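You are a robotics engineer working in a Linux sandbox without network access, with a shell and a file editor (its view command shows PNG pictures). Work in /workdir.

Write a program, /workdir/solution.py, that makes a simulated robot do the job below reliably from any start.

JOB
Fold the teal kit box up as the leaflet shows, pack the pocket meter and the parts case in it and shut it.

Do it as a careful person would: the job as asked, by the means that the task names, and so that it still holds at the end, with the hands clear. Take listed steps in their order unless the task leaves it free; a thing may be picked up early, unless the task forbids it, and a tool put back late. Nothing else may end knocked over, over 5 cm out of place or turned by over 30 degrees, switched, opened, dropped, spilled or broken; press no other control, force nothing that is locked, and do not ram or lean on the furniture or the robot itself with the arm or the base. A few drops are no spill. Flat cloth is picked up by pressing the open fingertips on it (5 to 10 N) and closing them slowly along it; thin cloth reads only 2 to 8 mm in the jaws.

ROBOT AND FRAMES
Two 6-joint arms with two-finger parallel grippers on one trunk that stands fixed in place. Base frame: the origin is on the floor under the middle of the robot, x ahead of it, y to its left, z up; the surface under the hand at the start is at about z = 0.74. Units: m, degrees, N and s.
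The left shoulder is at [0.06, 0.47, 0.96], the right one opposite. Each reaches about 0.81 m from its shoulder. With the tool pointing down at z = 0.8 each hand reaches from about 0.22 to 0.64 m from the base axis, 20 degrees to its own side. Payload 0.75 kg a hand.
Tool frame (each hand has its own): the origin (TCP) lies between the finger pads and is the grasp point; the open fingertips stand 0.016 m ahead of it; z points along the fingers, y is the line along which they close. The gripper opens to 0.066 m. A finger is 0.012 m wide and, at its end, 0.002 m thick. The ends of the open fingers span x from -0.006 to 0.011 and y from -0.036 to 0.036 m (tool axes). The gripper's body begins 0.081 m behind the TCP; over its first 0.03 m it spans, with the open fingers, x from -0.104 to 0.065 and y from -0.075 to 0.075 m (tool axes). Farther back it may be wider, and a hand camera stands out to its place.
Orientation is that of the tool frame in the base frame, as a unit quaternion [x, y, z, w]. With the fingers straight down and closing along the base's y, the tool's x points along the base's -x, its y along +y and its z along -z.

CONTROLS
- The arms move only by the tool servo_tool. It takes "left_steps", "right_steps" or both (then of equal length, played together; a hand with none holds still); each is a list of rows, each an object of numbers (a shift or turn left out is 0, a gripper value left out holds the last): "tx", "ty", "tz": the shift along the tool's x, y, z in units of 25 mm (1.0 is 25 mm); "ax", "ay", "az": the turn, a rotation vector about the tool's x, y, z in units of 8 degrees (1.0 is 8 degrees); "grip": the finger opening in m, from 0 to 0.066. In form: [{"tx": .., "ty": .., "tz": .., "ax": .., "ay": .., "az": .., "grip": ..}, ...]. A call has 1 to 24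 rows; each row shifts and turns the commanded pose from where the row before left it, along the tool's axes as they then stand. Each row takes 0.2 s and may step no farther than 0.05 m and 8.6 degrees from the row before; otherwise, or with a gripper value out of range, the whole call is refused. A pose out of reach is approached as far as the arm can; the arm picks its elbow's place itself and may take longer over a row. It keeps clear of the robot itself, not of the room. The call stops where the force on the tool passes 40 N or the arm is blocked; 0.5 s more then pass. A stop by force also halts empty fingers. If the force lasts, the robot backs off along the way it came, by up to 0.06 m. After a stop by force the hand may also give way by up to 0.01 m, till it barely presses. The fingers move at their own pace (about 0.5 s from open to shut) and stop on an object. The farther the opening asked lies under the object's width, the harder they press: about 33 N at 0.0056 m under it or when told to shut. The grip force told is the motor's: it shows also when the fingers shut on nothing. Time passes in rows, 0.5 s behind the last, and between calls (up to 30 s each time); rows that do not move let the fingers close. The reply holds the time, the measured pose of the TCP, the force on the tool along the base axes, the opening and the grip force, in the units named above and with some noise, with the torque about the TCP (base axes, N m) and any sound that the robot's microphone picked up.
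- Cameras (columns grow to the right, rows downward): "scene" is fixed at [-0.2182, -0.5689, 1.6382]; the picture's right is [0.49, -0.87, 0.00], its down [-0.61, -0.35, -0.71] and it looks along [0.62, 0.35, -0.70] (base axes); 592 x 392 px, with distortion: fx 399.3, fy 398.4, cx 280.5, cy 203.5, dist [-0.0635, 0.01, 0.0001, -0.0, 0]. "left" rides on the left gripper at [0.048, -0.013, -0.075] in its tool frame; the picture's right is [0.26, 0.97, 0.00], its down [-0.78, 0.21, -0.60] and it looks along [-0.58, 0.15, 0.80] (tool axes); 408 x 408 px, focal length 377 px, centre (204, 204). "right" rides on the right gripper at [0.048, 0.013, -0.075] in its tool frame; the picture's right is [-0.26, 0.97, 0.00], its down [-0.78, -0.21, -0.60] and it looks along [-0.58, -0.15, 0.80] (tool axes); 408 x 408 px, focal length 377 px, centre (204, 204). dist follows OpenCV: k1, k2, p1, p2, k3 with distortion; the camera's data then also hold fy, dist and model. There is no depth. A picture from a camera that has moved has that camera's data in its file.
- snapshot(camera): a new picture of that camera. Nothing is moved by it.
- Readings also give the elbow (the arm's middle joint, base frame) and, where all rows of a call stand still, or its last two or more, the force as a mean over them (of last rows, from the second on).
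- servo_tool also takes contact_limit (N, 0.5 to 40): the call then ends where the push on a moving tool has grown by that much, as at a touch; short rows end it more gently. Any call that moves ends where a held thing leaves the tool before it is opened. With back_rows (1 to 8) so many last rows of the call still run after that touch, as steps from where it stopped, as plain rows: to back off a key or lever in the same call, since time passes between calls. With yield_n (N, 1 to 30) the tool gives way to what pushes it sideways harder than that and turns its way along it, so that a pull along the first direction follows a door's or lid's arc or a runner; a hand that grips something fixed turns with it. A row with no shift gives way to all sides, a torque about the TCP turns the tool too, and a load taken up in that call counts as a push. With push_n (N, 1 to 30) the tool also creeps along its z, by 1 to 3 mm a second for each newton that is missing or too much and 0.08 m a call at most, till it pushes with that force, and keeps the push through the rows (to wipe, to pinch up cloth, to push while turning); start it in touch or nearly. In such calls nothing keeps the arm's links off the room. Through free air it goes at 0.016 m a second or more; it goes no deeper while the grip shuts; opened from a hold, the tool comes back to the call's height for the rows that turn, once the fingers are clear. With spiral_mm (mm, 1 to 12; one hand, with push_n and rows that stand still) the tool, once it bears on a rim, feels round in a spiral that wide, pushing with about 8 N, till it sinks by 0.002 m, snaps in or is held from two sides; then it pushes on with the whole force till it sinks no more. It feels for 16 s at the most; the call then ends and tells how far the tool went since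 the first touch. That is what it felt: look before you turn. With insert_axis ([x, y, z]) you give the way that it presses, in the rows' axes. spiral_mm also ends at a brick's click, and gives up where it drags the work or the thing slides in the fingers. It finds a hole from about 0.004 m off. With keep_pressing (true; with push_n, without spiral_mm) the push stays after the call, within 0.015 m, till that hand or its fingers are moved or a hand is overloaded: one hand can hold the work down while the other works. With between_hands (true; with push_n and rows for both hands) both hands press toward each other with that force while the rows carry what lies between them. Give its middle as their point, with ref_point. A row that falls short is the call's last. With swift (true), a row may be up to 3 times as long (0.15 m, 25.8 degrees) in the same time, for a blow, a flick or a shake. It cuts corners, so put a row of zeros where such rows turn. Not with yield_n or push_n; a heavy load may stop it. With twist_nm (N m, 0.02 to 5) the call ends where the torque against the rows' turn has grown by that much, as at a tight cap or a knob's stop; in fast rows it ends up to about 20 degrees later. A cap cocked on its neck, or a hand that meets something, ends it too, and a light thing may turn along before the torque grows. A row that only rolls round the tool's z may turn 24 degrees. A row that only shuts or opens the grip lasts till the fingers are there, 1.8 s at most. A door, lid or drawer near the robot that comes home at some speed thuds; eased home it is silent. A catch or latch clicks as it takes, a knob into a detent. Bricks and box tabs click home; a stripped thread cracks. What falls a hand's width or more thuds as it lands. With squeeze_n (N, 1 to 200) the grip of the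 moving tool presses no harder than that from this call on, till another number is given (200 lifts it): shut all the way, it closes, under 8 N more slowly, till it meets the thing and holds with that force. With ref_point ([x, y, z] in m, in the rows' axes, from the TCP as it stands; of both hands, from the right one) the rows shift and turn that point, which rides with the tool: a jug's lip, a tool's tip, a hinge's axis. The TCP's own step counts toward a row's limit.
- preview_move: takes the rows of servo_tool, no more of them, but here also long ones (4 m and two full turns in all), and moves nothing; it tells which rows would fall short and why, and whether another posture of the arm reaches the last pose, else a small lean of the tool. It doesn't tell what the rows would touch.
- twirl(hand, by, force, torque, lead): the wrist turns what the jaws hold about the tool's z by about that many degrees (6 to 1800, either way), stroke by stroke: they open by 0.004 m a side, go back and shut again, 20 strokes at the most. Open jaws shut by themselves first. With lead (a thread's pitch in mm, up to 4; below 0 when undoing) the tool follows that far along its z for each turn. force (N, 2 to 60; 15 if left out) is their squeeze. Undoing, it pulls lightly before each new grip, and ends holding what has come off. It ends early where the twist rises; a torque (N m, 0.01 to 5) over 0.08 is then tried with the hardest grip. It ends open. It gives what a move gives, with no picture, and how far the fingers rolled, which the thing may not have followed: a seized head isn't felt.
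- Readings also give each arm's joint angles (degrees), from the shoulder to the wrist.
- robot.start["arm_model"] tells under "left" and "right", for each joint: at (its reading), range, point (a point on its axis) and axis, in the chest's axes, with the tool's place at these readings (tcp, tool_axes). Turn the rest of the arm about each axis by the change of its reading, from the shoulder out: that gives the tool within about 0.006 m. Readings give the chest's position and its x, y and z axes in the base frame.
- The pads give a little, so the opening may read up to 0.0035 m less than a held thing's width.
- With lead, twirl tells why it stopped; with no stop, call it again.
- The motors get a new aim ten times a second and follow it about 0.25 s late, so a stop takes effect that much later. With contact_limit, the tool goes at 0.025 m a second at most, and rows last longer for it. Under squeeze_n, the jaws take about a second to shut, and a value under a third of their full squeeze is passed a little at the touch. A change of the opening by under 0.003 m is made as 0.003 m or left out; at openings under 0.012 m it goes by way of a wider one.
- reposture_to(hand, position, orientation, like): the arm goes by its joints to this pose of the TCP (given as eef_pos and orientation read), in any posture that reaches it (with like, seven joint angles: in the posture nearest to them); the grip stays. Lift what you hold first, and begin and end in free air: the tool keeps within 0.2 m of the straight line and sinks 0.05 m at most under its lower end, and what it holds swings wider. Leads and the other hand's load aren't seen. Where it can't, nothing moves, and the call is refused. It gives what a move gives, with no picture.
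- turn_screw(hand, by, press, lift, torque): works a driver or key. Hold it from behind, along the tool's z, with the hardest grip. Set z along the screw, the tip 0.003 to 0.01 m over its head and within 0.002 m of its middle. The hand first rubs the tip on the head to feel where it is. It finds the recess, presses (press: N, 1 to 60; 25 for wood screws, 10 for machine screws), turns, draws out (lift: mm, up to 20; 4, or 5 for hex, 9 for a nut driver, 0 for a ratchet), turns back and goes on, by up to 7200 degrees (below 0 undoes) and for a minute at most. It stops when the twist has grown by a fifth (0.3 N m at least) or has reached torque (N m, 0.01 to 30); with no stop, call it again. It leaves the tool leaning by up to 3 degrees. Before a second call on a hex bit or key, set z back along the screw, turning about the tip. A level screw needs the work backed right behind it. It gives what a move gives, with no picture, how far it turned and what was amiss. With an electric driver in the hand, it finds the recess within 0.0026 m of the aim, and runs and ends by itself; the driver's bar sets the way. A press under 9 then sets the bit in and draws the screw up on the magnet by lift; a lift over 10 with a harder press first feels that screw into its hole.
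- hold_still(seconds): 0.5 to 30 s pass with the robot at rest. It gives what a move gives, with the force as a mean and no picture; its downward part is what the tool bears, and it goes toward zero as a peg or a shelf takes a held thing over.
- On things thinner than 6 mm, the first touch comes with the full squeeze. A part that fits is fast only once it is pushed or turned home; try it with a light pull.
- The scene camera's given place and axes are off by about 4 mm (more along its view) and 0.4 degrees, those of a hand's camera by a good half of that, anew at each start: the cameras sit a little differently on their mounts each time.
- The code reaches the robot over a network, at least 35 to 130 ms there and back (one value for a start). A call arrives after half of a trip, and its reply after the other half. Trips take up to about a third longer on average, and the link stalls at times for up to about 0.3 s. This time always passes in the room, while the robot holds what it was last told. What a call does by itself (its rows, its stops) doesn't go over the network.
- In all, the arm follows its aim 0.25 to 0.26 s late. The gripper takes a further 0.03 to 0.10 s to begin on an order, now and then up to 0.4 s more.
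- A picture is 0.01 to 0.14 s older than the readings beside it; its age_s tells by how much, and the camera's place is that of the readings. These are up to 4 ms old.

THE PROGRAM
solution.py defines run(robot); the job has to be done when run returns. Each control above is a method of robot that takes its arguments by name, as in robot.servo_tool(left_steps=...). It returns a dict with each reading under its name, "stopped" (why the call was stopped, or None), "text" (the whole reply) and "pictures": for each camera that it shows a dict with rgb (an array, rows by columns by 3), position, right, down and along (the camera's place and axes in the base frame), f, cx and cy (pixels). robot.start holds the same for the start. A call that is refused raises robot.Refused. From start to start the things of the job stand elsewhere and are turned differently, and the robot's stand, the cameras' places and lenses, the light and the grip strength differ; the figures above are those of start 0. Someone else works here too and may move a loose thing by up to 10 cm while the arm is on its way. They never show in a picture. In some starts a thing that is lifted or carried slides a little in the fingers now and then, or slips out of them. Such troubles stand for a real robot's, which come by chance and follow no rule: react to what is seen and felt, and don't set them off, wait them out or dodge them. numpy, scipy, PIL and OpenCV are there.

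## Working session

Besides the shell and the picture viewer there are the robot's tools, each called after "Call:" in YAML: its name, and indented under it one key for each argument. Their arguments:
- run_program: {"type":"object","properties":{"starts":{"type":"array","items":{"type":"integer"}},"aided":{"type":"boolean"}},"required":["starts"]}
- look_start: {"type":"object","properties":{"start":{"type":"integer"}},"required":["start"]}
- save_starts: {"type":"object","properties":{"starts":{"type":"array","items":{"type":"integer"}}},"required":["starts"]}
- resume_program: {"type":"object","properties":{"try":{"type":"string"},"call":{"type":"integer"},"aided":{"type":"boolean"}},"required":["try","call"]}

Start 0 reads:
t: 0.0
left_eef_pos: [0.3158, 0.1605, 1.0608]
left_orientation: [0.001, 1.0, 0.004, -0.003]
left_contact_force: [0.3, -0.2, 0.5]
left_torque: [0.02, 0.04, 0.03]
left_gripper_width: 0.0659
left_grip_force: 0.1
left_joint angles: [50.4, 8.6, 0.0, 78.9, 0.0, 93.1, 50.3]
left_elbow: [0.1261, 0.39, 1.248]
right_eef_pos: [0.3281, -0.7175, 1.0654]
right_orientation: [0.0, 1.0, 0.013, -0.013]
right_contact_force: [-0.5, -0.3, 0.5]
right_torque: [-0.01, -0.03, 0.01]
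right_gripper_width: 0.0659
right_grip_force: 0.1
right_joint angles: [-42.7, 2.5, 0.0, 86.0, 0.0, 93.7, -42.7]
right_elbow: [0.113, -0.519, 1.257]
chest position: [0.0001, -0.0, 0.9599]
chest axes: [[1.0, 0.0, 0.0], [0.0, 1.0, 0.0], [0.0, 0.0, 1.0]]
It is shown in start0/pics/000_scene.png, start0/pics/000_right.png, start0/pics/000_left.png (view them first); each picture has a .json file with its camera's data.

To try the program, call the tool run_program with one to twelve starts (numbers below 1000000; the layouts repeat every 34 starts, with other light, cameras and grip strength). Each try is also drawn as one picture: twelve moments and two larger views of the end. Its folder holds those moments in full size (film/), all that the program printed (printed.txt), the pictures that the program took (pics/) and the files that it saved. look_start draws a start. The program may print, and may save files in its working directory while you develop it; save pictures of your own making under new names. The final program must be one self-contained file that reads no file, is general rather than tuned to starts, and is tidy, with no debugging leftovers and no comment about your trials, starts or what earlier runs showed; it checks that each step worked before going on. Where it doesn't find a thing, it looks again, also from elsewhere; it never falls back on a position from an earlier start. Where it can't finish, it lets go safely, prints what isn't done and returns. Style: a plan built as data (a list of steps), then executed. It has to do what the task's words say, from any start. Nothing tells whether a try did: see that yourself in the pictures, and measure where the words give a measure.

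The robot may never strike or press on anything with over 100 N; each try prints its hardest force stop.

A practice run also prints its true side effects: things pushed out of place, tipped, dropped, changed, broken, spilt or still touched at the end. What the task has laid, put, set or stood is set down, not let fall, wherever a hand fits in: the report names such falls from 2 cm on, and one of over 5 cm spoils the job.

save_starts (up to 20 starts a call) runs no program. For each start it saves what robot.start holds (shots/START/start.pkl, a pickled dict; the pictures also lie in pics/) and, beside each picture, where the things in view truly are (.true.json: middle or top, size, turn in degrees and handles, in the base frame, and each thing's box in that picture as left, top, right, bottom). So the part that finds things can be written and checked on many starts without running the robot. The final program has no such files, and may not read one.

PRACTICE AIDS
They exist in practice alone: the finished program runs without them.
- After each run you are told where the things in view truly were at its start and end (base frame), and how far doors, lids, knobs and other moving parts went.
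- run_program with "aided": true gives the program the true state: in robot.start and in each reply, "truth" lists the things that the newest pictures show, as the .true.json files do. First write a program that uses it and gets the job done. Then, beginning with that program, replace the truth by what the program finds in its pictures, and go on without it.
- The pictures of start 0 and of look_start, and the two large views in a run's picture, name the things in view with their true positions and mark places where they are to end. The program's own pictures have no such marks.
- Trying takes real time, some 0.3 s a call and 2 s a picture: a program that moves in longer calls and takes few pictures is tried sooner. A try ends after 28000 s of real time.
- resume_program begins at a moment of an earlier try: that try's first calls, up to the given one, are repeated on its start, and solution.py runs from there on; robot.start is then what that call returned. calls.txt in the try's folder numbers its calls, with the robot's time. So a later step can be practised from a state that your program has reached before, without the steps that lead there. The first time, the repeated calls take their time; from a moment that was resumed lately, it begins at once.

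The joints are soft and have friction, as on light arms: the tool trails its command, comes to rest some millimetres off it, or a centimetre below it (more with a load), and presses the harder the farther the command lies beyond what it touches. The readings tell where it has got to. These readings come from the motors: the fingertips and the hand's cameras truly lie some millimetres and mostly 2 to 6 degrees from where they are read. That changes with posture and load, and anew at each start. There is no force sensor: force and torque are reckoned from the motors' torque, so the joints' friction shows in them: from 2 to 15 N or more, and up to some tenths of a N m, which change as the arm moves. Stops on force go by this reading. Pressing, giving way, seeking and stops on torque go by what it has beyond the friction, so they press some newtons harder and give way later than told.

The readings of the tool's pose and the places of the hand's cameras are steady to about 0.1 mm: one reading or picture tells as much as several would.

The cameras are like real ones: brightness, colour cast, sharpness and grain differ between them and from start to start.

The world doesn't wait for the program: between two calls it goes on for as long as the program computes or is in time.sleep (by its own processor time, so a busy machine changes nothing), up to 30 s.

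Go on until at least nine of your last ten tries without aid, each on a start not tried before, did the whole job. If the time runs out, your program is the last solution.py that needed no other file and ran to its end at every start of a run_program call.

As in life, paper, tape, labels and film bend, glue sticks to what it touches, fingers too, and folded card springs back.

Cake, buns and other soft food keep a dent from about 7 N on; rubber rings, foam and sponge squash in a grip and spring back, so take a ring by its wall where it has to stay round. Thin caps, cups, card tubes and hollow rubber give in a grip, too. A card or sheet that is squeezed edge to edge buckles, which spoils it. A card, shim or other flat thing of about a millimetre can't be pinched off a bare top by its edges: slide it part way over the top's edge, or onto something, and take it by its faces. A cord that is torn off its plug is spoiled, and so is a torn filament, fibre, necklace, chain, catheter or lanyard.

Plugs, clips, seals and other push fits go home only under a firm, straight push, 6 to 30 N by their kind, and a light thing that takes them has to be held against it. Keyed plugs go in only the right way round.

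```bash
cd /workdir; ls -laR . | head -50; cat start0/pics/*.json; nproc; free -g; python3 -c "import cv2, scipy, numpy; print(cv2.__version__, scipy.__version__, numpy.__version__)"; python3 --version; pip list 2>/dev/null
```

```text
.:
total 16
drwxr-xr-x  4 agent agent 4096 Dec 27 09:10 .
drwxr-xr-x 22 root  root  4096 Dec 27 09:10 ..
drwxr-xr-x  2 agent agent 4096 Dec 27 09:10 pics
drwxr-xr-x  3 agent agent 4096 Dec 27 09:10 start0

./pics:
total 8
drwxr-xr-x 2 agent agent 4096 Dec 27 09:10 .
drwxr-xr-x 4 agent agent 4096 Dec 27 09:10 ..

./start0:
total 12
drwxr-xr-x 3 agent agent 4096 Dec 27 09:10 .
drwxr-xr-x 4 agent agent 4096 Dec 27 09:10 ..
drwxr-xr-x 2 agent agent 4096 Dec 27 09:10 pics

./start0/pics:
total 780
drwxr-xr-x 2 agent agent   4096 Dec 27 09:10 .
drwxr-xr-x 3 agent agent   4096 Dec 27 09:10 ..
-rw-r--r-- 1 agent agent    197 Jan  1  1970 000_left.json
-rw-r--r-- 1 agent agent 241370 Jan  1  1970 000_left.png
-rw-r--r-- 1 agent agent    197 Jan  1  1970 000_right.json
-rw-r--r-- 1 agent agent 218932 Jan  1  1970 000_right.png
-rw-r--r-- 1 agent agent    273 Jan  1  1970 000_scene.json
-rw-r--r-- 1 agent agent 314124 Jan  1  1970 000_scene.png
{"position": [0.2684, 0.1471, 1.1367], "right": [-0.2536, 0.9673, 0.0112], "down": [0.7795, 0.1975, 0.5945], "along": [0.5728, 0.1595, -0.804], "f": 377.1, "cx": 204.0, "cy": 204.0, "age_s": 0.102}{"position": [0.2831, -0.707, 1.1415], "right": [0.258, 0.966, 0.0197], "down": [0.7907, -0.2228, 0.5702], "along": [0.5551, -0.1315, -0.8213], "f": 377.1, "cx": 204.0, "cy": 204.0, "age_s": 0.124}{"position": [-0.2182, -0.5689, 1.6382], "right": [0.4927, -0.8702, 0.0], "down": [-0.6135, -0.3474, -0.7092], "along": [0.6171, 0.3494, -0.705], "f": 399.3, "cx": 280.5, "cy": 203.5, "fy": 398.4, "dist": [-0.0635, 0.01, 0.0001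, -0.0, 0], "model": "radial", "age_s": 0.113}2
               total        used        free      shared  buff/cache   available
Mem:               3           0           3           0           0           3
Swap:              0           0           0
4.12.0 1.16.1 2.3.5
Python 3.13.15
```

View /workdir/start0/pics/000_scene.png

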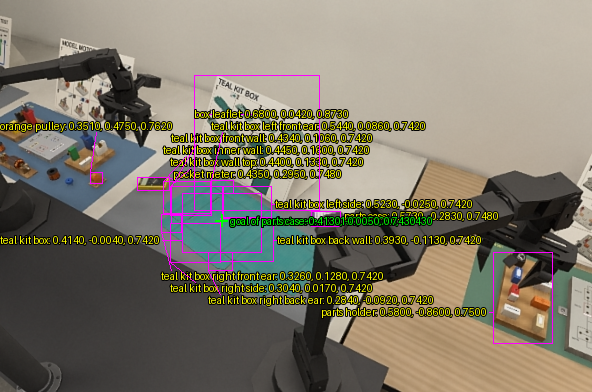

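View /workdir/start0/pics/000_right.png

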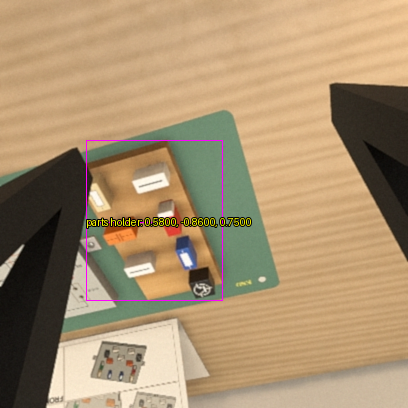

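View /workdir/start0/pics/000_left.png

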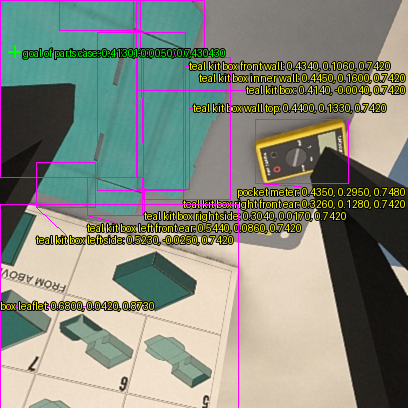

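Call:
save_starts:
  starts: [0,1,2,3,4,5,6,7,8,9,10,11,12,13,14,15,16,17,18,19]

```text
shots/0: start.pkl, pics/000_scene.true.json, pics/000_right.true.json, pics/000_left.true.json
shots/1: start.pkl, pics/000_scene.true.json, pics/000_right.true.json, pics/000_left.true.json
shots/2: start.pkl, pics/000_scene.true.json, pics/000_right.true.json, pics/000_left.true.json
shots/3: start.pkl, pics/000_scene.true.json, pics/000_right.true.json, pics/000_left.true.json
shots/4: start.pkl, pics/000_scene.true.json, pics/000_right.true.json, pics/000_left.true.json
shots/5: start.pkl, pics/000_scene.true.json, pics/000_right.true.json, pics/000_left.true.json
shots/6: start.pkl, pics/000_scene.true.json, pics/000_right.true.json, pics/000_left.true.json
shots/7: start.pkl, pics/000_scene.true.json, pics/000_right.true.json, pics/000_left.true.json
shots/8: start.pkl, pics/000_scene.true.json, pics/000_right.true.json, pics/000_left.true.json
shots/9: start.pkl, pics/000_scene.true.json, pics/000_right.true.json, pics/000_left.true.json
shots/10: start.pkl, pics/000_scene.true.json, pics/000_right.true.json, pics/000_left.true.json
shots/11: start.pkl, pics/000_scene.true.json, pics/000_right.true.json, pics/000_left.true.json
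shots/12: start.pkl, pics/000_scene.true.json, pics/000_right.true.json, pics/000_left.true.json
shots/13: start.pkl, pics/000_scene.true.json, pics/000_right.true.json, pics/000_left.true.json
shots/14: start.pkl, pics/000_scene.true.json, pics/000_right.true.json, pics/000_left.true.json
shots/15: start.pkl, pics/000_scene.true.json, pics/000_right.true.json, pics/000_left.true.json
shots/16: start.pkl, pics/000_scene.true.json, pics/000_right.true.json, pics/000_left.true.json
shots/17: start.pkl, pics/000_scene.true.json, pics/000_right.true.json, pics/000_left.true.json
shots/18: start.pkl, pics/000_scene.true.json, pics/000_right.true.json, pics/000_left.true.json
shots/19: start.pkl, pics/000_scene.true.json, pics/000_right.true.json, pics/000_left.true.json
```

```bash
cd /workdir; ls shots/0 shots/0/pics; cat shots/0/pics/000_scene.true.json; echo; python3 -c "
import pickle
d=pickle.load(open('shots/0/start.pkl','rb'))
for k,v in d.items():
    if k!='pictures': print(k, repr(v))
print({k:{kk:(vv if kk!='rgb' else vv.shape) for kk,vv in v.items()} for k,v in d['pictures'].items()})
"
```

```text
shots/0:
pics
start.pkl

shots/0/pics:
000_left.json
000_left.png
000_left.true.json
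000_right.json
000_right.png
000_right.true.json
000_scene.json
000_scene.png
000_scene.true.json
{"time_s": 0.0, "things": [{"name": "teal kit box", "centre": [0.414, -0.004, 0.742], "size": [0.173, 0.173, 0.003], "yaw": 169.0, "tilt": 0, "foot_top_z": [0.74, 0.743], "box": [182, 193, 261, 252]}, {"name": "pocket meter", "centre": [0.435, 0.295, 0.748], "size": [0.052, 0.098, 0.017], "yaw": 27.0, "tilt": 0, "foot_top_z": [0.74, 0.757], "box": [137, 177, 169, 190]}, {"name": "teal kit box inside", "top": [0.413, -0.005, 0.743], "size": [0.146, 0.136], "yaw": 169.0}, {"name": "parts case", "centre": [0.573, -0.283, 0.748], "size": [0.051, 0.093, 0.017], "yaw": -154.0, "tilt": 0, "foot_top_z": [0.74, 0.757], "box": [311, 211, 340, 226]}, {"name": "teal kit box right front ear", "centre": [0.326, 0.128, 0.742], "handles": [[0.334, 0.149, 0.742]], "moves": "turns", "axis": [0.98, -0.19, 0.0], "pivot": [0.319, 0.099, 0.742], "now": 0.0, "shut_open": [90.0, 0.0], "box": [161, 214, 181, 232]}, {"name": "teal kit box wall top", "centre": [0.44, 0.133, 0.742], "moves": "turns", "axis": [0.98, -0.19, 0.0], "pivot": [0.439, 0.13, 0.742], "now": 0.0, "shut_open": [90.0, 0.0], "box": [170, 186, 211, 215]}, {"name": "teal kit box inner wall", "centre": [0.445, 0.16, 0.742], "handles": [[0.448, 0.176, 0.741]], "moves": "turns", "axis": [0.98, -0.19, 0.0], "pivot": [0.44, 0.136, 0.742], "now": 0.0, "shut_open": [90.0, 0.0], "box": [163, 181, 210, 213]}, {"name": "teal kit box front wall", "centre": [0.434, 0.106, 0.742], "moves": "turns", "axis": [0.98, -0.19, 0.0], "pivot": [0.43, 0.081, 0.742], "now": 0.0, "shut_open": [90.0, 0.0], "box": [171, 186, 222, 223]}, {"name": "teal kit box right side", "centre": [0.304, 0.017, 0.742], "moves": "turns", "axis": [0.19, 0.98, 0.0], "pivot": [0.329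, 0.013, 0.742], "now": -0.0, "shut_open": [90.0, 0.0], "box": [170, 223, 220, 262]}, {"name": "teal kit box left front ear", "centre": [0.544, 0.086, 0.742], "handles": [[0.538, 0.11, 0.742]], "moves": "turns", "axis": [0.98, -0.19, 0.0], "pivot": [0.539, 0.057, 0.742], "now": 0.0, "shut_open": [90.0, 0.0], "box": [211, 180, 233, 193]}, {"name": "teal kit box right back ear", "centre": [0.284, -0.092, 0.742], "handles": [[0.284, -0.113, 0.742]], "moves": "turns", "axis": [-0.98, 0.19, 0.0], "pivot": [0.288, -0.064, 0.742], "now": -0.0, "shut_open": [90.0, 0.0], "box": [208, 252, 232, 270]}, {"name": "teal kit box left side", "centre": [0.523, -0.025, 0.742], "moves": "turns", "axis": [-0.19, -0.98, 0.0], "pivot": [0.498, -0.02, 0.742], "now": -0.0, "shut_open": [90.0, 0.0], "box": [223, 186, 271, 217]}, {"name": "parts holder", "centre": [0.58, -0.86, 0.75], "size": [0.118, 0.236, 0.02], "yaw": -90.0, "tilt": 0, "foot_top_z": [0.74, 0.76], "box": [493, 252, 552, 343]}, {"name": "teal kit box back wall", "centre": [0.393, -0.113, 0.742], "moves": "turns", "axis": [-0.98, 0.19, 0.0], "pivot": [0.397, -0.089, 0.742], "now": -0.1, "shut_open": [90.0, 0.0], "box": [220, 218, 273, 261]}, {"name": "orange pulley", "centre": [0.351, 0.475, 0.762], "size": [0.034, 0.034, 0.016], "yaw": 180.0, "tilt": 90, "foot_top_z": [0.744, 0.78], "box": [90, 172, 102, 183]}, {"name": "box leaflet", "centre": [0.68, 0.042, 0.873], "size": [0.42, 0.193, 0.265], "yaw": -101.0, "tilt": 0, "foot_top_z": [0.74, 1.005], "box": [194, 75, 319, 210]}]}
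stopped None
text 't: 0.0\nleft_eef_pos: [0.3158, 0.1605, 1.0608]\nleft_orientation: [0.001, 1.0, 0.004, -0.003]\nleft_contact_force: [0.3, -0.2, 0.5]\nleft_torque: [0.02, 0.04, 0.03]\nleft_gripper_width: 0.0659\nleft_grip_force: 0.1\nleft_joint angles: [50.4, 8.6, 0.0, 78.9, 0.0, 93.1, 50.3]\nleft_elbow: [0.1261, 0.39, 1.248]\nright_eef_pos: [0.3281, -0.7175, 1.0654]\nright_orientation: [0.0, 1.0, 0.013, -0.013]\nright_contact_force: [-0.5, -0.3, 0.5]\nright_torque: [-0.01, -0.03, 0.01]\nright_gripper_width: 0.0659\nright_grip_force: 0.1\nright_joint angles: [-42.7, 2.5, 0.0, 86.0, 0.0, 93.7, -42.7]\nright_elbow: [0.113, -0.519, 1.257]\nchest position: [0.0001, -0.0, 0.9599]\nchest axes: [[1.0, 0.0, 0.0], [0.0, 1.0, 0.0], [0.0, 0.0, 1.0]]'
t 0.0
left_eef_pos [0.3158, 0.1605, 1.0608]
left_orientation [0.001, 1.0, 0.004, -0.003]
left_contact_force [0.3, -0.2, 0.5]
left_torque [0.02, 0.04, 0.03]
left_gripper_width 0.0659
left_grip_force 0.1
left_joint angles [50.4, 8.6, 0.0, 78.9, 0.0, 93.1, 50.3]
left_elbow [0.1261, 0.39, 1.248]
right_eef_pos [0.3281, -0.7175, 1.0654]
right_orientation [0.0, 1.0, 0.013, -0.013]
right_contact_force [-0.5, -0.3, 0.5]
right_torque [-0.01, -0.03, 0.01]
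right_gripper_width 0.0659
right_grip_force 0.1
right_joint angles [-42.7, 2.5, 0.0, 86.0, 0.0, 93.7, -42.7]
right_elbow [0.113, -0.519, 1.257]
chest position [0.0001, -0.0, 0.9599]
chest axes [[1.0, 0.0, 0.0], [0.0, 1.0, 0.0], [0.0, 0.0, 1.0]]
arm_model {'left': {'at': [50.43, 8.65, 0.0, 78.9, 0.0, 93.07, 50.29], 'range': [[-175.0, 175.0], [-104.0, 70.0], [0.0, 0.0], [2.0, 178.0], [-175.0, 175.0], [-105.0, 126.0], [-175.0, 175.0]], 'point': [[0.06, 0.47, -0.048], [0.06, 0.47, 0.0], [0.06, 0.47, 0.0], [0.1262, 0.3898, 0.2876], [0.2535, 0.2358, 0.2962], [0.3171, 0.1588, 0.3005], [0.3164, 0.1597, 0.1957]], 'axis': [[0.0, 0.0, -1.0], [0.7709, 0.637, 0.0], [0.0, 0.0, 0.0], [0.7709, 0.637, 0.0], [-0.6364, 0.7702, -0.0428], [0.7709, 0.637, 0.0001], [0.0069, -0.0084, 0.9999]], 'slides': [False, False, False, False, False, False, False], 'tcp': [0.3158, 0.1605, 0.1007], 'tool_axes': [[-1.0, 0.0017, 0.0061], [0.0017, 1.0, 0.0084], [-0.0061, 0.0084, -0.9999]]}, 'right': {'at': [-42.75, 2.47, 0.0, 86.05, 0.03, 93.66, -42.74], 'range': [[-175.0, 175.0], [-104.0, 70.0], [0.0, 0.0], [2.0, 178.0], [-175.0, 175.0], [-105.0, 126.0], [-175.0, 175.0]], 'point': [[0.06, -0.47, -0.0481], [0.06, -0.47, 0.0], [0.06, -0.47, 0.0], [0.1132, -0.5191, 0.2972], [0.26, -0.6549, 0.3024], [0.3334, -0.7227, 0.305], [0.3305, -0.72, 0.2003]], 'axis': [[0.0, 0.0, 1.0], [0.6788, 0.7344, 0.0], [0.0, 0.0, 0.0], [0.6788, 0.7344, 0.0], [0.7341, -0.6785, 0.026], [0.6788, 0.7344, 0.0006], [-0.0274, 0.0261, -0.9993]], 'slides': [False, False, False, False, False, False, False], 'tcp': [0.328, -0.7175, 0.1054], 'tool_axes': [[-0.9996, 0.0006, 0.0267], [0.0013, 0.9997, 0.0261], [-0.0266, 0.0261, -0.9993]]}}
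{'scene': {'position': array([-0.2182, -0.5689,  1.6382]), 'right': array([ 0.4927, -0.8702,  0.    ]), 'down': array([-0.6135, -0.3474, -0.7092]), 'along': array([ 0.6171,  0.3494, -0.705 ]), 'f': 399.3, 'cx': 280.5, 'cy': 203.5, 'fy': 398.4, 'dist': array([-0.0635,  0.01  ,  0.0001, -0.    ,  0.    ]), 'model': 'radial', 'age_s': 0.113, 'rgb': (392, 592, 3)}, 'right': {'position': array([ 0.2831, -0.707 ,  1.1415]), 'right': array([0.258 , 0.966 , 0.0197]), 'down': array([ 0.7907, -0.2228,  0.5702]), 'along': array([ 0.5551, -0.1315, -0.8213]), 'f': 377.1, 'cx': 204.0, 'cy': 204.0, 'age_s': 0.124, 'rgb': (408, 408, 3)}, 'left': {'position': array([0.2684, 0.1471, 1.1367]), 'right': array([-0.2536,  0.9673,  0.0112]), 'down': array([0.7795, 0.1975, 0.5945]), 'along': array([ 0.5728,  0.1595, -0.804 ]), 'f': 377.1, 'cx': 204.0, 'cy': 204.0, 'age_s': 0.102, 'rgb': (408, 408, 3)}}
```

```bash
cd /workdir; mkdir -p view; python3 -c "
import cv2, numpy as np
im=cv2.imread('shots/0/pics/000_scene.png')
cv2.imwrite('view/a.png', cv2.resize(im,None,fx=2.5,fy=2.5,interpolation=cv2.INTER_CUBIC))
ims=[cv2.imread(f'shots/{i}/pics/000_scene.png') for i in range(1,10)]
print([i.shape for i in ims])
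ims=[cv2.resize(i,(592,392)) for i in ims]
cv2.imwrite('view/b.png', np.vstack([np.hstack(ims[i*3:i*3+3]) for i in range(3)]))
"
```

```text
[(392, 592, 3), (392, 592, 3), (392, 592, 3), (392, 592, 3), (392, 592, 3), (392, 592, 3), (392, 592, 3), (392, 592, 3), (392, 592, 3)]
```

View /workdir/view/a.png

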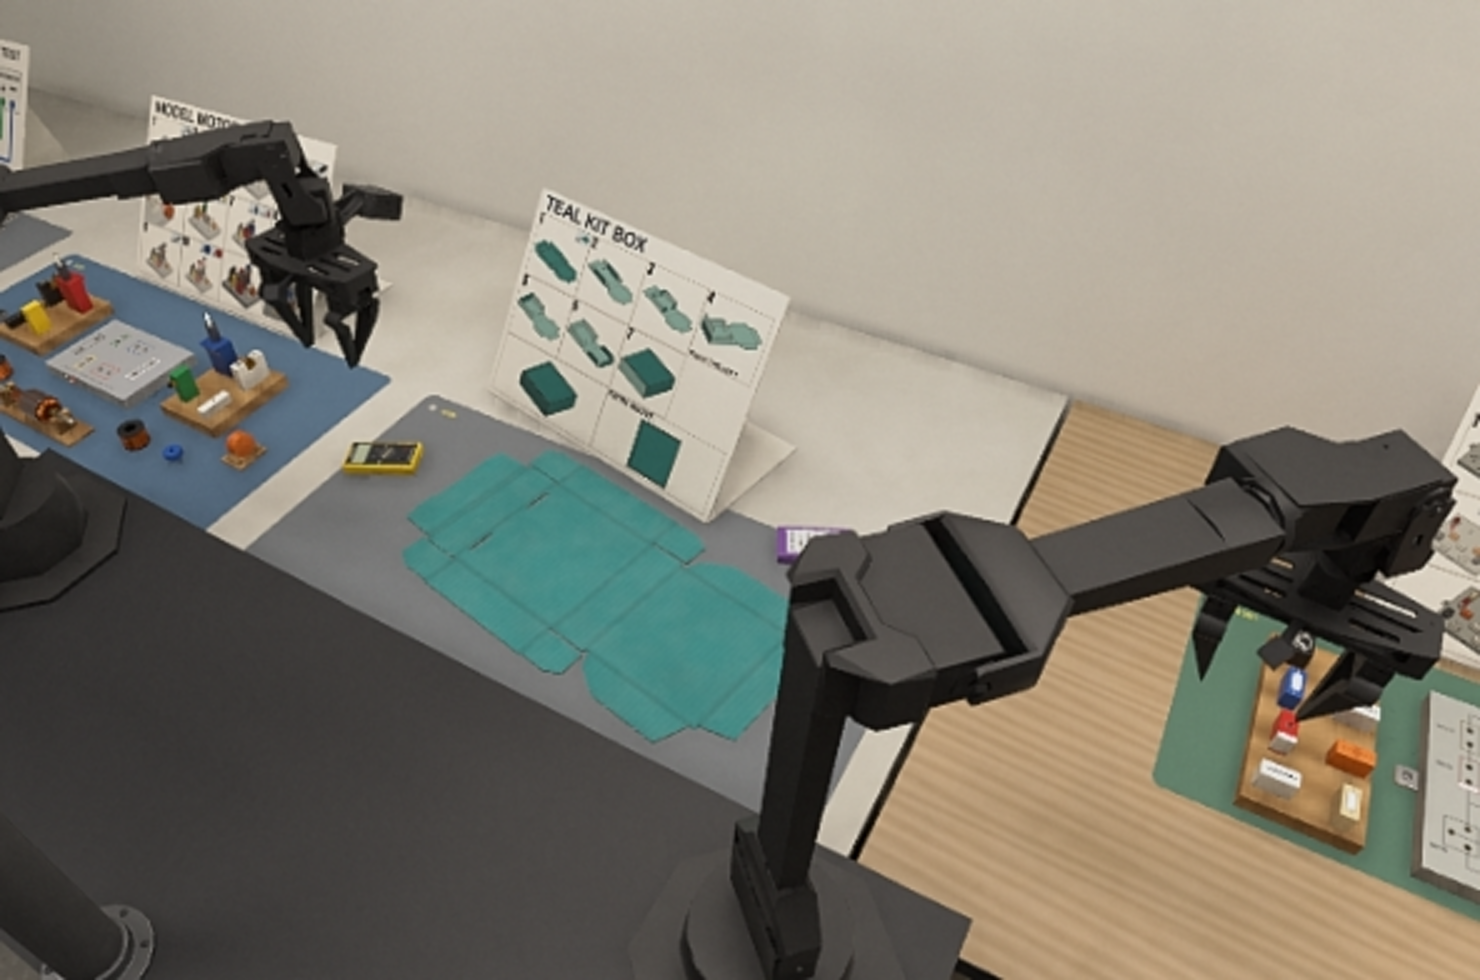

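View /workdir/view/b.png

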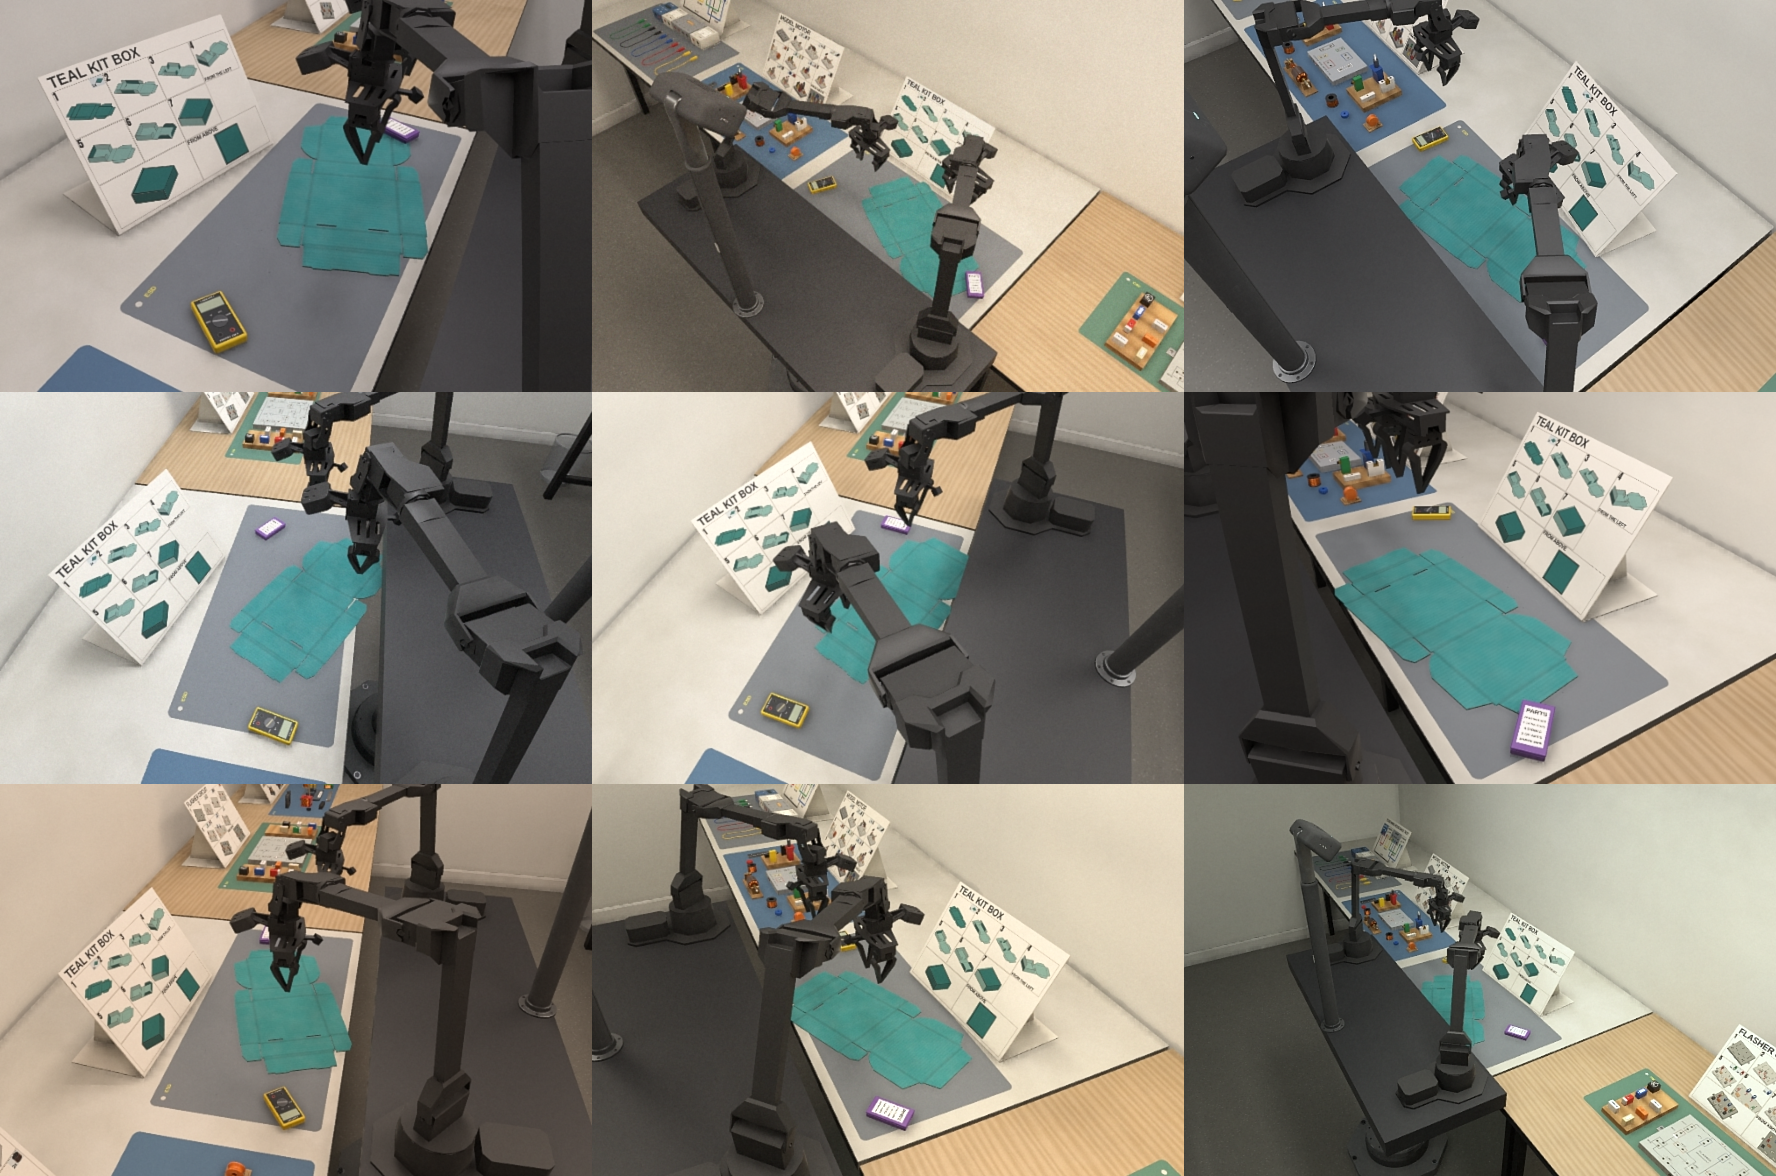

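```bash
cd /workdir; python3 -c "
import json,pickle,glob
import numpy as np
for s in range(20):
    th={}
    for c in ['scene','left','right']:
        for t in json.load(open(f'shots/{s}/pics/000_{c}.true.json'))['things']: th[t['name']]=t
    d=pickle.load(open(f'shots/{s}/start.pkl','rb'))
    def f(n):
        t=th.get(n)
        return None if t is None else (t['centre'],t.get('size'),t.get('yaw'))
    print(s,'box',f('teal kit box'),'meter',f('pocket meter'),'case',f('parts case'),'leaf',f('box leaflet'))
    print('    ',d['left_eef_pos'],d['right_eef_pos'],d['chest position'], d['arm_model']['left']['point'][1],d['pictures']['scene']['position'], round(d['pictures']['scene']['f']), d['pictures']['left']['f'],d['pictures']['left']['rgb'].shape)
"
python3 -c "
import json
th={}
for s in [1]:
  for c in ['scene','left','right']:
    for t in json.load(open(f'/workdir/shots/{s}/pics/000_{c}.true.json'))['things']: th[t['name']]=t
for k in sorted(th): print(th[k])
"
```

```text
0 box ([0.414, -0.004, 0.742], [0.173, 0.173, 0.003], 169.0) meter ([0.435, 0.295, 0.748], [0.052, 0.098, 0.017], 27.0) case ([0.573, -0.283, 0.748], [0.051, 0.093, 0.017], -154.0) leaf ([0.68, 0.042, 0.873], [0.42, 0.193, 0.265], -101.0)
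     [0.3158, 0.1605, 1.0608] [0.3281, -0.7175, 1.0654] [0.0001, -0.0, 0.9599] [0.06, 0.47, 0.0] [-0.2182 -0.5689  1.6382] 399 377.1 (408, 408, 3)
1 box ([0.402, -0.082, 0.742], [0.173, 0.173, 0.003], -161.0) meter ([0.478, 0.291, 0.748], [0.052, 0.098, 0.017], -125.0) case ([0.403, -0.377, 0.751], [0.051, 0.093, 0.017], -113.0) leaf None
     [0.3489, 0.0567, 0.968] [0.3727, -0.1894, 0.9757] [-0.0001, -0.0, 0.9601] [0.06, 0.47, 0.0] [0.1765 0.6972 1.3621] 518 377.1 (408, 408, 3)
2 box ([0.425, -0.064, 0.741], [0.173, 0.173, 0.003], 157.0) meter ([0.312, 0.273, 0.748], [0.052, 0.098, 0.017], 66.0) case ([0.357, -0.4, 0.751], [0.051, 0.093, 0.017], -47.0) leaf None
     [0.3484, 0.0644, 0.9861] [0.3945, -0.2755, 1.0475] [-0.0001, -0.0001, 0.96] [0.06, 0.47, 0.0] [-0.4922 -0.8005  2.1424] 518 377.1 (408, 408, 3)
3 box ([0.354, 0.154, 0.741], [0.173, 0.173, 0.003], -168.0) meter ([0.407, 0.42, 0.748], [0.052, 0.098, 0.017], 84.0) case None leaf ([0.658, 0.028, 0.873], [0.42, 0.193, 0.265], -101.0)
     [0.4078, 0.3614, 1.0408] [0.3492, -0.0564, 0.9836] [-0.0001, 0.0001, 0.9599] [0.06, 0.47, 0.0] [-0.1294 -0.4884  1.885 ] 518 377.1 (408, 408, 3)
4 box ([0.385, 0.005, 0.742], [0.173, 0.173, 0.003], 153.0) meter ([0.394, 0.318, 0.748], [0.052, 0.098, 0.017], 79.0) case ([0.532, -0.318, 0.748], [0.051, 0.093, 0.017], 147.0) leaf None
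     [0.2744, 0.0945, 1.0734] [0.3733, -0.1878, 0.9946] [-0.0, -0.0001, 0.96] [0.06, 0.47, 0.0] [0.3215 0.6308 1.5863] 392 377.1 (408, 408, 3)
5 box ([0.342, -0.006, 0.741], [0.173, 0.173, 0.003], 163.0) meter ([0.462, 0.326, 0.748], [0.052, 0.098, 0.017], 92.0) case ([0.43, -0.354, 0.748], [0.051, 0.093, 0.017], 90.0) leaf None
     [0.3829, 0.1681, 0.9702] [0.3278, -0.1341, 1.0097] [-0.0002, -0.0001, 0.9599] [0.06, 0.47, 0.0] [0.1623 0.5345 1.5866] 375 377.1 (408, 408, 3)
6 box ([0.382, -0.028, 0.741], [0.173, 0.173, 0.003], -169.0) meter ([0.553, 0.288, 0.748], [0.052, 0.098, 0.017], -118.0) case ([0.375, -0.41, 0.75], [0.051, 0.093, 0.017], -45.0) leaf None
     [0.3894, 0.1515, 0.977] [0.3078, -0.174, 1.0751] [0.0002, 0.0, 0.96] [0.06, 0.47, 0.0] [ 0.0501 -0.7805  1.3453] 512 377.1 (408, 408, 3)
7 box ([0.389, 0.043, 0.741], [0.173, 0.173, 0.003], -160.0) meter ([0.345, 0.347, 0.748], [0.052, 0.098, 0.017], 38.0) case ([0.527, -0.348, 0.748], [0.051, 0.093, 0.017], 2.0) leaf None
     [0.3565, 0.2191, 1.002] [0.3227, -0.1445, 1.0082] [0.0001, -0.0002, 0.96] [0.06, 0.47, 0.0] [0.2019 1.0574 1.5974] 518 377.1 (408, 408, 3)
8 box ([0.393, 0.009, 0.741], [0.173, 0.173, 0.003], -155.0) meter ([0.495, 0.344, 0.748], [0.052, 0.098, 0.017], 0.0) case ([0.341, -0.35, 0.748], [0.051, 0.093, 0.017], -139.0) leaf None
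     [0.3368, 0.1102, 1.0069] [0.3963, -0.1331, 0.97] [0.0001, -0.0001, 0.9599] [0.06, 0.47, 0.0] [ 0.0245 -0.9902  1.6291] 518 377.1 (408, 408, 3)
9 box ([0.324, 0.048, 0.741], [0.173, 0.173, 0.003], 153.0) meter ([0.481, 0.353, 0.748], [0.052, 0.098, 0.017], 127.0) case ([0.442, -0.279, 0.748], [0.051, 0.093, 0.017], 36.0) leaf ([0.669, -0.015, 0.873], [0.42, 0.193, 0.265], -86.0)
     [0.3546, 0.2221, 1.0112] [0.3472, -0.0693, 0.988] [0.0001, -0.0, 0.96] [0.06, 0.47, 0.0] [-0.52   -1.5611  2.0462] 518 377.1 (408, 408, 3)
10 box ([0.385, 0.093, 0.741], [0.173, 0.173, 0.003], 151.0) meter ([0.499, 0.487, 0.748], [0.052, 0.098, 0.017], 151.0) case ([0.465, -0.24, 0.748], [0.051, 0.093, 0.017], 11.0) leaf None
     [0.346, 0.2358, 1.045] [0.2892, -0.0244, 1.055] [-0.0001, -0.0, 0.9602] [0.06, 0.47, 0.0] [0.3177 0.7844 1.5343] 359 377.1 (408, 408, 3)
11 box ([0.493, -0.027, 0.741], [0.173, 0.173, 0.003], 176.0) meter ([0.468, 0.383, 0.748], [0.052, 0.098, 0.017], 124.0) case ([0.47, -0.376, 0.751], [0.051, 0.093, 0.017], 154.0) leaf None
     [0.3207, 0.1507, 1.0365] [0.3832, -0.1662, 0.9757] [0.0001, 0.0001, 0.96] [0.06, 0.47, 0.0] [0.1213 0.7048 1.447 ] 436 377.1 (408, 408, 3)
12 box ([0.454, 0.021, 0.741], [0.173, 0.173, 0.003], -170.0) meter ([0.392, 0.313, 0.748], [0.052, 0.098, 0.017], 97.0) case ([0.502, -0.398, 0.748], [0.051, 0.093, 0.017], -163.0) leaf None
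     [0.3689, 0.1979, 1.0386] [0.3326, -0.1212, 1.021] [-0.0001, 0.0002, 0.96] [0.06, 0.47, 0.0] [ 0.3371 -1.0519  1.6852] 518 377.1 (408, 408, 3)
13 box ([0.476, 0.069, 0.741], [0.173, 0.173, 0.003], 176.0) meter ([0.58, 0.393, 0.748], [0.052, 0.098, 0.017], -68.0) case ([0.472, -0.355, 0.748], [0.051, 0.093, 0.017], -158.0) leaf None
     [0.379, 0.1764, 0.9847] [0.3382, -0.1036, 0.9979] [0.0001, -0.0002, 0.96] [0.06, 0.47, 0.0] [ 0.0653 -1.0218  1.5171] 518 377.1 (408, 408, 3)
14 box ([0.425, -0.041, 0.741], [0.173, 0.173, 0.003], 156.0) meter ([0.352, 0.311, 0.748], [0.052, 0.098, 0.017], -23.0) case ([0.332, -0.399, 0.75], [0.051, 0.093, 0.017], -150.0) leaf None
     [0.3375, 0.1067, 1.0412] [0.3204, -0.1516, 1.0416] [0.0, -0.0, 0.9601] [0.06, 0.47, 0.0] [ 0.0546 -0.8087  1.3764] 476 377.1 (408, 408, 3)
15 box ([0.398, 0.018, 0.741], [0.173, 0.173, 0.003], 156.0) meter ([0.366, 0.356, 0.748], [0.052, 0.098, 0.017], 156.0) case ([0.478, -0.325, 0.748], [0.051, 0.093, 0.017], -111.0) leaf None
     [0.3665, 0.2004, 1.0402] [0.34, -0.0986, 1.0188] [-0.0001, -0.0001, 0.9602] [0.06, 0.47, 0.0] [-0.185  -1.1976  1.8675] 518 377.1 (408, 408, 3)
16 box ([0.446, 0.045, 0.741], [0.173, 0.173, 0.003], -175.0) meter ([0.487, 0.415, 0.748], [0.052, 0.098, 0.017], -166.0) case ([0.311, -0.306, 0.748], [0.051, 0.093, 0.017], -79.0) leaf None
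     [0.3212, 0.15, 1.0101] [0.2798, -0.0761, 1.0419] [0.0001, 0.0001, 0.96] [0.06, 0.47, 0.0] [0.038  0.7719 1.3711] 513 377.1 (408, 408, 3)
17 box ([0.337, 0.001, 0.742], [0.173, 0.173, 0.003], 156.0) meter ([0.505, 0.225, 0.748], [0.052, 0.098, 0.017], 29.0) case ([0.565, -0.462, 0.748], [0.051, 0.093, 0.017], 98.0) leaf None
     [0.3415, 0.0937, 0.9886] [0.358, -0.217, 1.0364] [-0.0002, 0.0001, 0.96] [0.06, 0.47, 0.0] [ 0.1088 -0.7974  1.515 ] 518 377.1 (408, 408, 3)
18 box ([0.413, 0.149, 0.741], [0.173, 0.173, 0.003], 156.0) meter ([0.513, 0.402, 0.748], [0.052, 0.098, 0.017], 39.0) case ([0.524, -0.239, 0.748], [0.051, 0.093, 0.017], -85.0) leaf None
     [0.3868, 0.3423, 0.9792] [0.3517, -0.0422, 1.032] [-0.0, 0.0001, 0.96] [0.06, 0.47, 0.0] [ 0.1142 -0.7905  1.729 ] 518 377.1 (408, 408, 3)
19 box ([0.424, 0.063, 0.741], [0.173, 0.173, 0.003], -161.0) meter ([0.434, 0.439, 0.748], [0.052, 0.098, 0.017], 137.0) case ([0.476, -0.319, 0.748], [0.051, 0.093, 0.017], -73.0) leaf None
     [0.3712, 0.1934, 1.0179] [0.3437, -0.0823, 1.0081] [0.0001, 0.0001, 0.9601] [0.06, 0.47, 0.0] [-0.0137  1.3954  1.8127] 518 377.1 (408, 408, 3)
{'name': 'parts case', 'centre': [0.403, -0.377, 0.751], 'size': [0.051, 0.093, 0.017], 'yaw': -113.0, 'tilt': 0, 'foot_top_z': [0.743, 0.76], 'box': [0, 64, 28, 174]}
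{'name': 'pocket meter', 'centre': [0.478, 0.291, 0.748], 'size': [0.052, 0.098, 0.017], 'yaw': -125.0, 'tilt': 0, 'foot_top_z': [0.74, 0.757]}
{'name': 'teal kit box', 'centre': [0.402, -0.082, 0.742], 'size': [0.173, 0.173, 0.003], 'yaw': -161.0, 'tilt': 0, 'foot_top_z': [0.74, 0.743], 'box': [193, 0, 408, 154]}
{'name': 'teal kit box back wall', 'centre': [0.439, -0.187, 0.741], 'moves': 'turns', 'axis': [-0.95, -0.33, 0.0], 'pivot': [0.431, -0.164, 0.742], 'now': -0.0, 'shut_open': [90.0, 0.0], 'box': [124, 0, 289, 180]}
{'name': 'teal kit box front wall', 'centre': [0.366, 0.023, 0.742], 'moves': 'turns', 'axis': [0.95, 0.33, 0.0], 'pivot': [0.374, 0.0, 0.742], 'now': 0.0, 'shut_open': [90.0, 0.0]}
{'name': 'teal kit box inner wall', 'centre': [0.348, 0.075, 0.741], 'handles': [[0.343, 0.09, 0.741]], 'moves': 'turns', 'axis': [0.95, 0.33, 0.0], 'pivot': [0.356, 0.052, 0.741], 'now': 0.0, 'shut_open': [90.0, 0.0]}
{'name': 'teal kit box inside', 'top': [0.403, -0.084, 0.743], 'size': [0.146, 0.136], 'yaw': -161.0}
{'name': 'teal kit box left back ear', 'centre': [0.543, -0.151, 0.742], 'handles': [[0.541, -0.174, 0.742]], 'moves': 'turns', 'axis': [-0.95, -0.33, 0.0], 'pivot': [0.535, -0.124, 0.742], 'now': 0.0, 'shut_open': [90.0, 0.0], 'box': [242, 155, 313, 207]}
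{'name': 'teal kit box left front ear', 'centre': [0.471, 0.06, 0.742], 'handles': [[0.454, 0.079, 0.742]], 'moves': 'turns', 'axis': [0.95, 0.33, 0.0], 'pivot': [0.481, 0.033, 0.742], 'now': -0.0, 'shut_open': [90.0, 0.0]}
{'name': 'teal kit box left side', 'centre': [0.507, -0.046, 0.742], 'moves': 'turns', 'axis': [0.33, -0.95, 0.0], 'pivot': [0.484, -0.054, 0.742], 'now': -0.0, 'shut_open': [90.0, 0.0], 'box': [292, 87, 408, 188]}
{'name': 'teal kit box lid', 'centre': [0.473, -0.288, 0.741], 'moves': 'turns', 'axis': [-0.95, -0.33, 0.0], 'pivot': [0.447, -0.21, 0.741], 'now': 0.0, 'shut_open': [90.0, 0.0], 'box': [19, 25, 241, 249]}
{'name': 'teal kit box right back ear', 'centre': [0.333, -0.223, 0.741], 'handles': [[0.344, -0.242, 0.741]], 'moves': 'turns', 'axis': [-0.95, -0.33, 0.0], 'pivot': [0.324, -0.197, 0.741], 'now': 0.0, 'shut_open': [90.0, 0.0], 'box': [103, 0, 141, 19]}
{'name': 'teal kit box right front ear', 'centre': [0.261, -0.012, 0.741], 'handles': [[0.257, 0.011, 0.741]], 'moves': 'turns', 'axis': [0.95, 0.33, 0.0], 'pivot': [0.27, -0.04, 0.741], 'now': 0.0, 'shut_open': [90.0, 0.0]}
{'name': 'teal kit box right lid wing', 'centre': [0.379, -0.324, 0.741], 'handles': [[0.369, -0.339, 0.741]], 'moves': 'turns', 'axis': [-0.33, 0.95, 0.0], 'pivot': [0.396, -0.314, 0.741], 'now': -0.0, 'shut_open': [90.0, 0.0], 'box': [0, 14, 122, 114]}
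{'name': 'teal kit box right side', 'centre': [0.297, -0.119, 0.741], 'moves': 'turns', 'axis': [-0.33, 0.95, 0.0], 'pivot': [0.321, -0.11, 0.741], 'now': 0.0, 'shut_open': [90.0, 0.0]}
{'name': 'teal kit box wall top', 'centre': [0.357, 0.049, 0.741], 'moves': 'turns', 'axis': [0.95, 0.33, 0.0], 'pivot': [0.358, 0.046, 0.741], 'now': 0.0, 'shut_open': [90.0, 0.0]}
```

Call:
look_start:
  start: 1

```text
t: 0.0
left_eef_pos: [0.3489, 0.0567, 0.968]
left_orientation: [0.0, 1.0, 0.005, -0.004]
left_contact_force: [1.0, -0.3, -0.3]
left_torque: [0.02, 0.03, 0.02]
left_gripper_width: 0.066
left_grip_force: 0.1
left_joint angles: [55.0, 31.5, 0.0, 61.7, 0.1, 87.6, 54.9]
left_elbow: [0.179, 0.2999, 1.1849]
right_eef_pos: [0.3727, -0.1894, 0.9757]
right_orientation: [-0.001, 1.0, -0.004, -0.004]
right_contact_force: [1.3, 0.5, -0.2]
right_torque: [-0.05, 0.0, 0.01]
right_gripper_width: 0.066
right_grip_force: 0.0
right_joint angles: [41.9, 13.7, 0.0, 88.2, 0.0, 78.7, 41.8]
right_elbow: [0.156, -0.3839, 1.237]
chest position: [-0.0001, -0.0, 0.9601]
chest axes: [[1.0, 0.0, 0.0], [0.0, 1.0, 0.0], [0.0, 0.0, 1.0]]
pictures: runs/002_start1/pics/000_scene.png, runs/002_start1/pics/000_right.png, runs/002_start1/pics/000_left.png
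```

View /workdir/runs/002_start1/pics/000_scene.png

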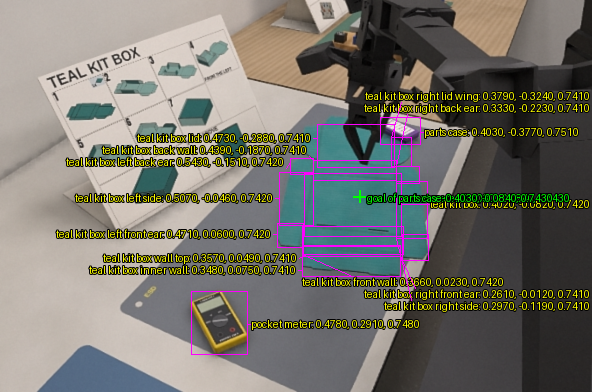

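```bash
cd /workdir; python3 -c "
import cv2, numpy as np
im=cv2.imread('shots/1/pics/000_scene.png')
cv2.imwrite('view/a.png', cv2.resize(im,None,fx=3,fy=3,interpolation=cv2.INTER_CUBIC))
ims=[cv2.imread(f'shots/{i}/pics/000_{c}.png') for i in range(1,7) for c in ['left','right']]
cv2.imwrite('view/b.png', np.vstack([np.hstack(ims[i*4:i*4+4]) for i in range(3)]))
"
```

```text
(no output)
```

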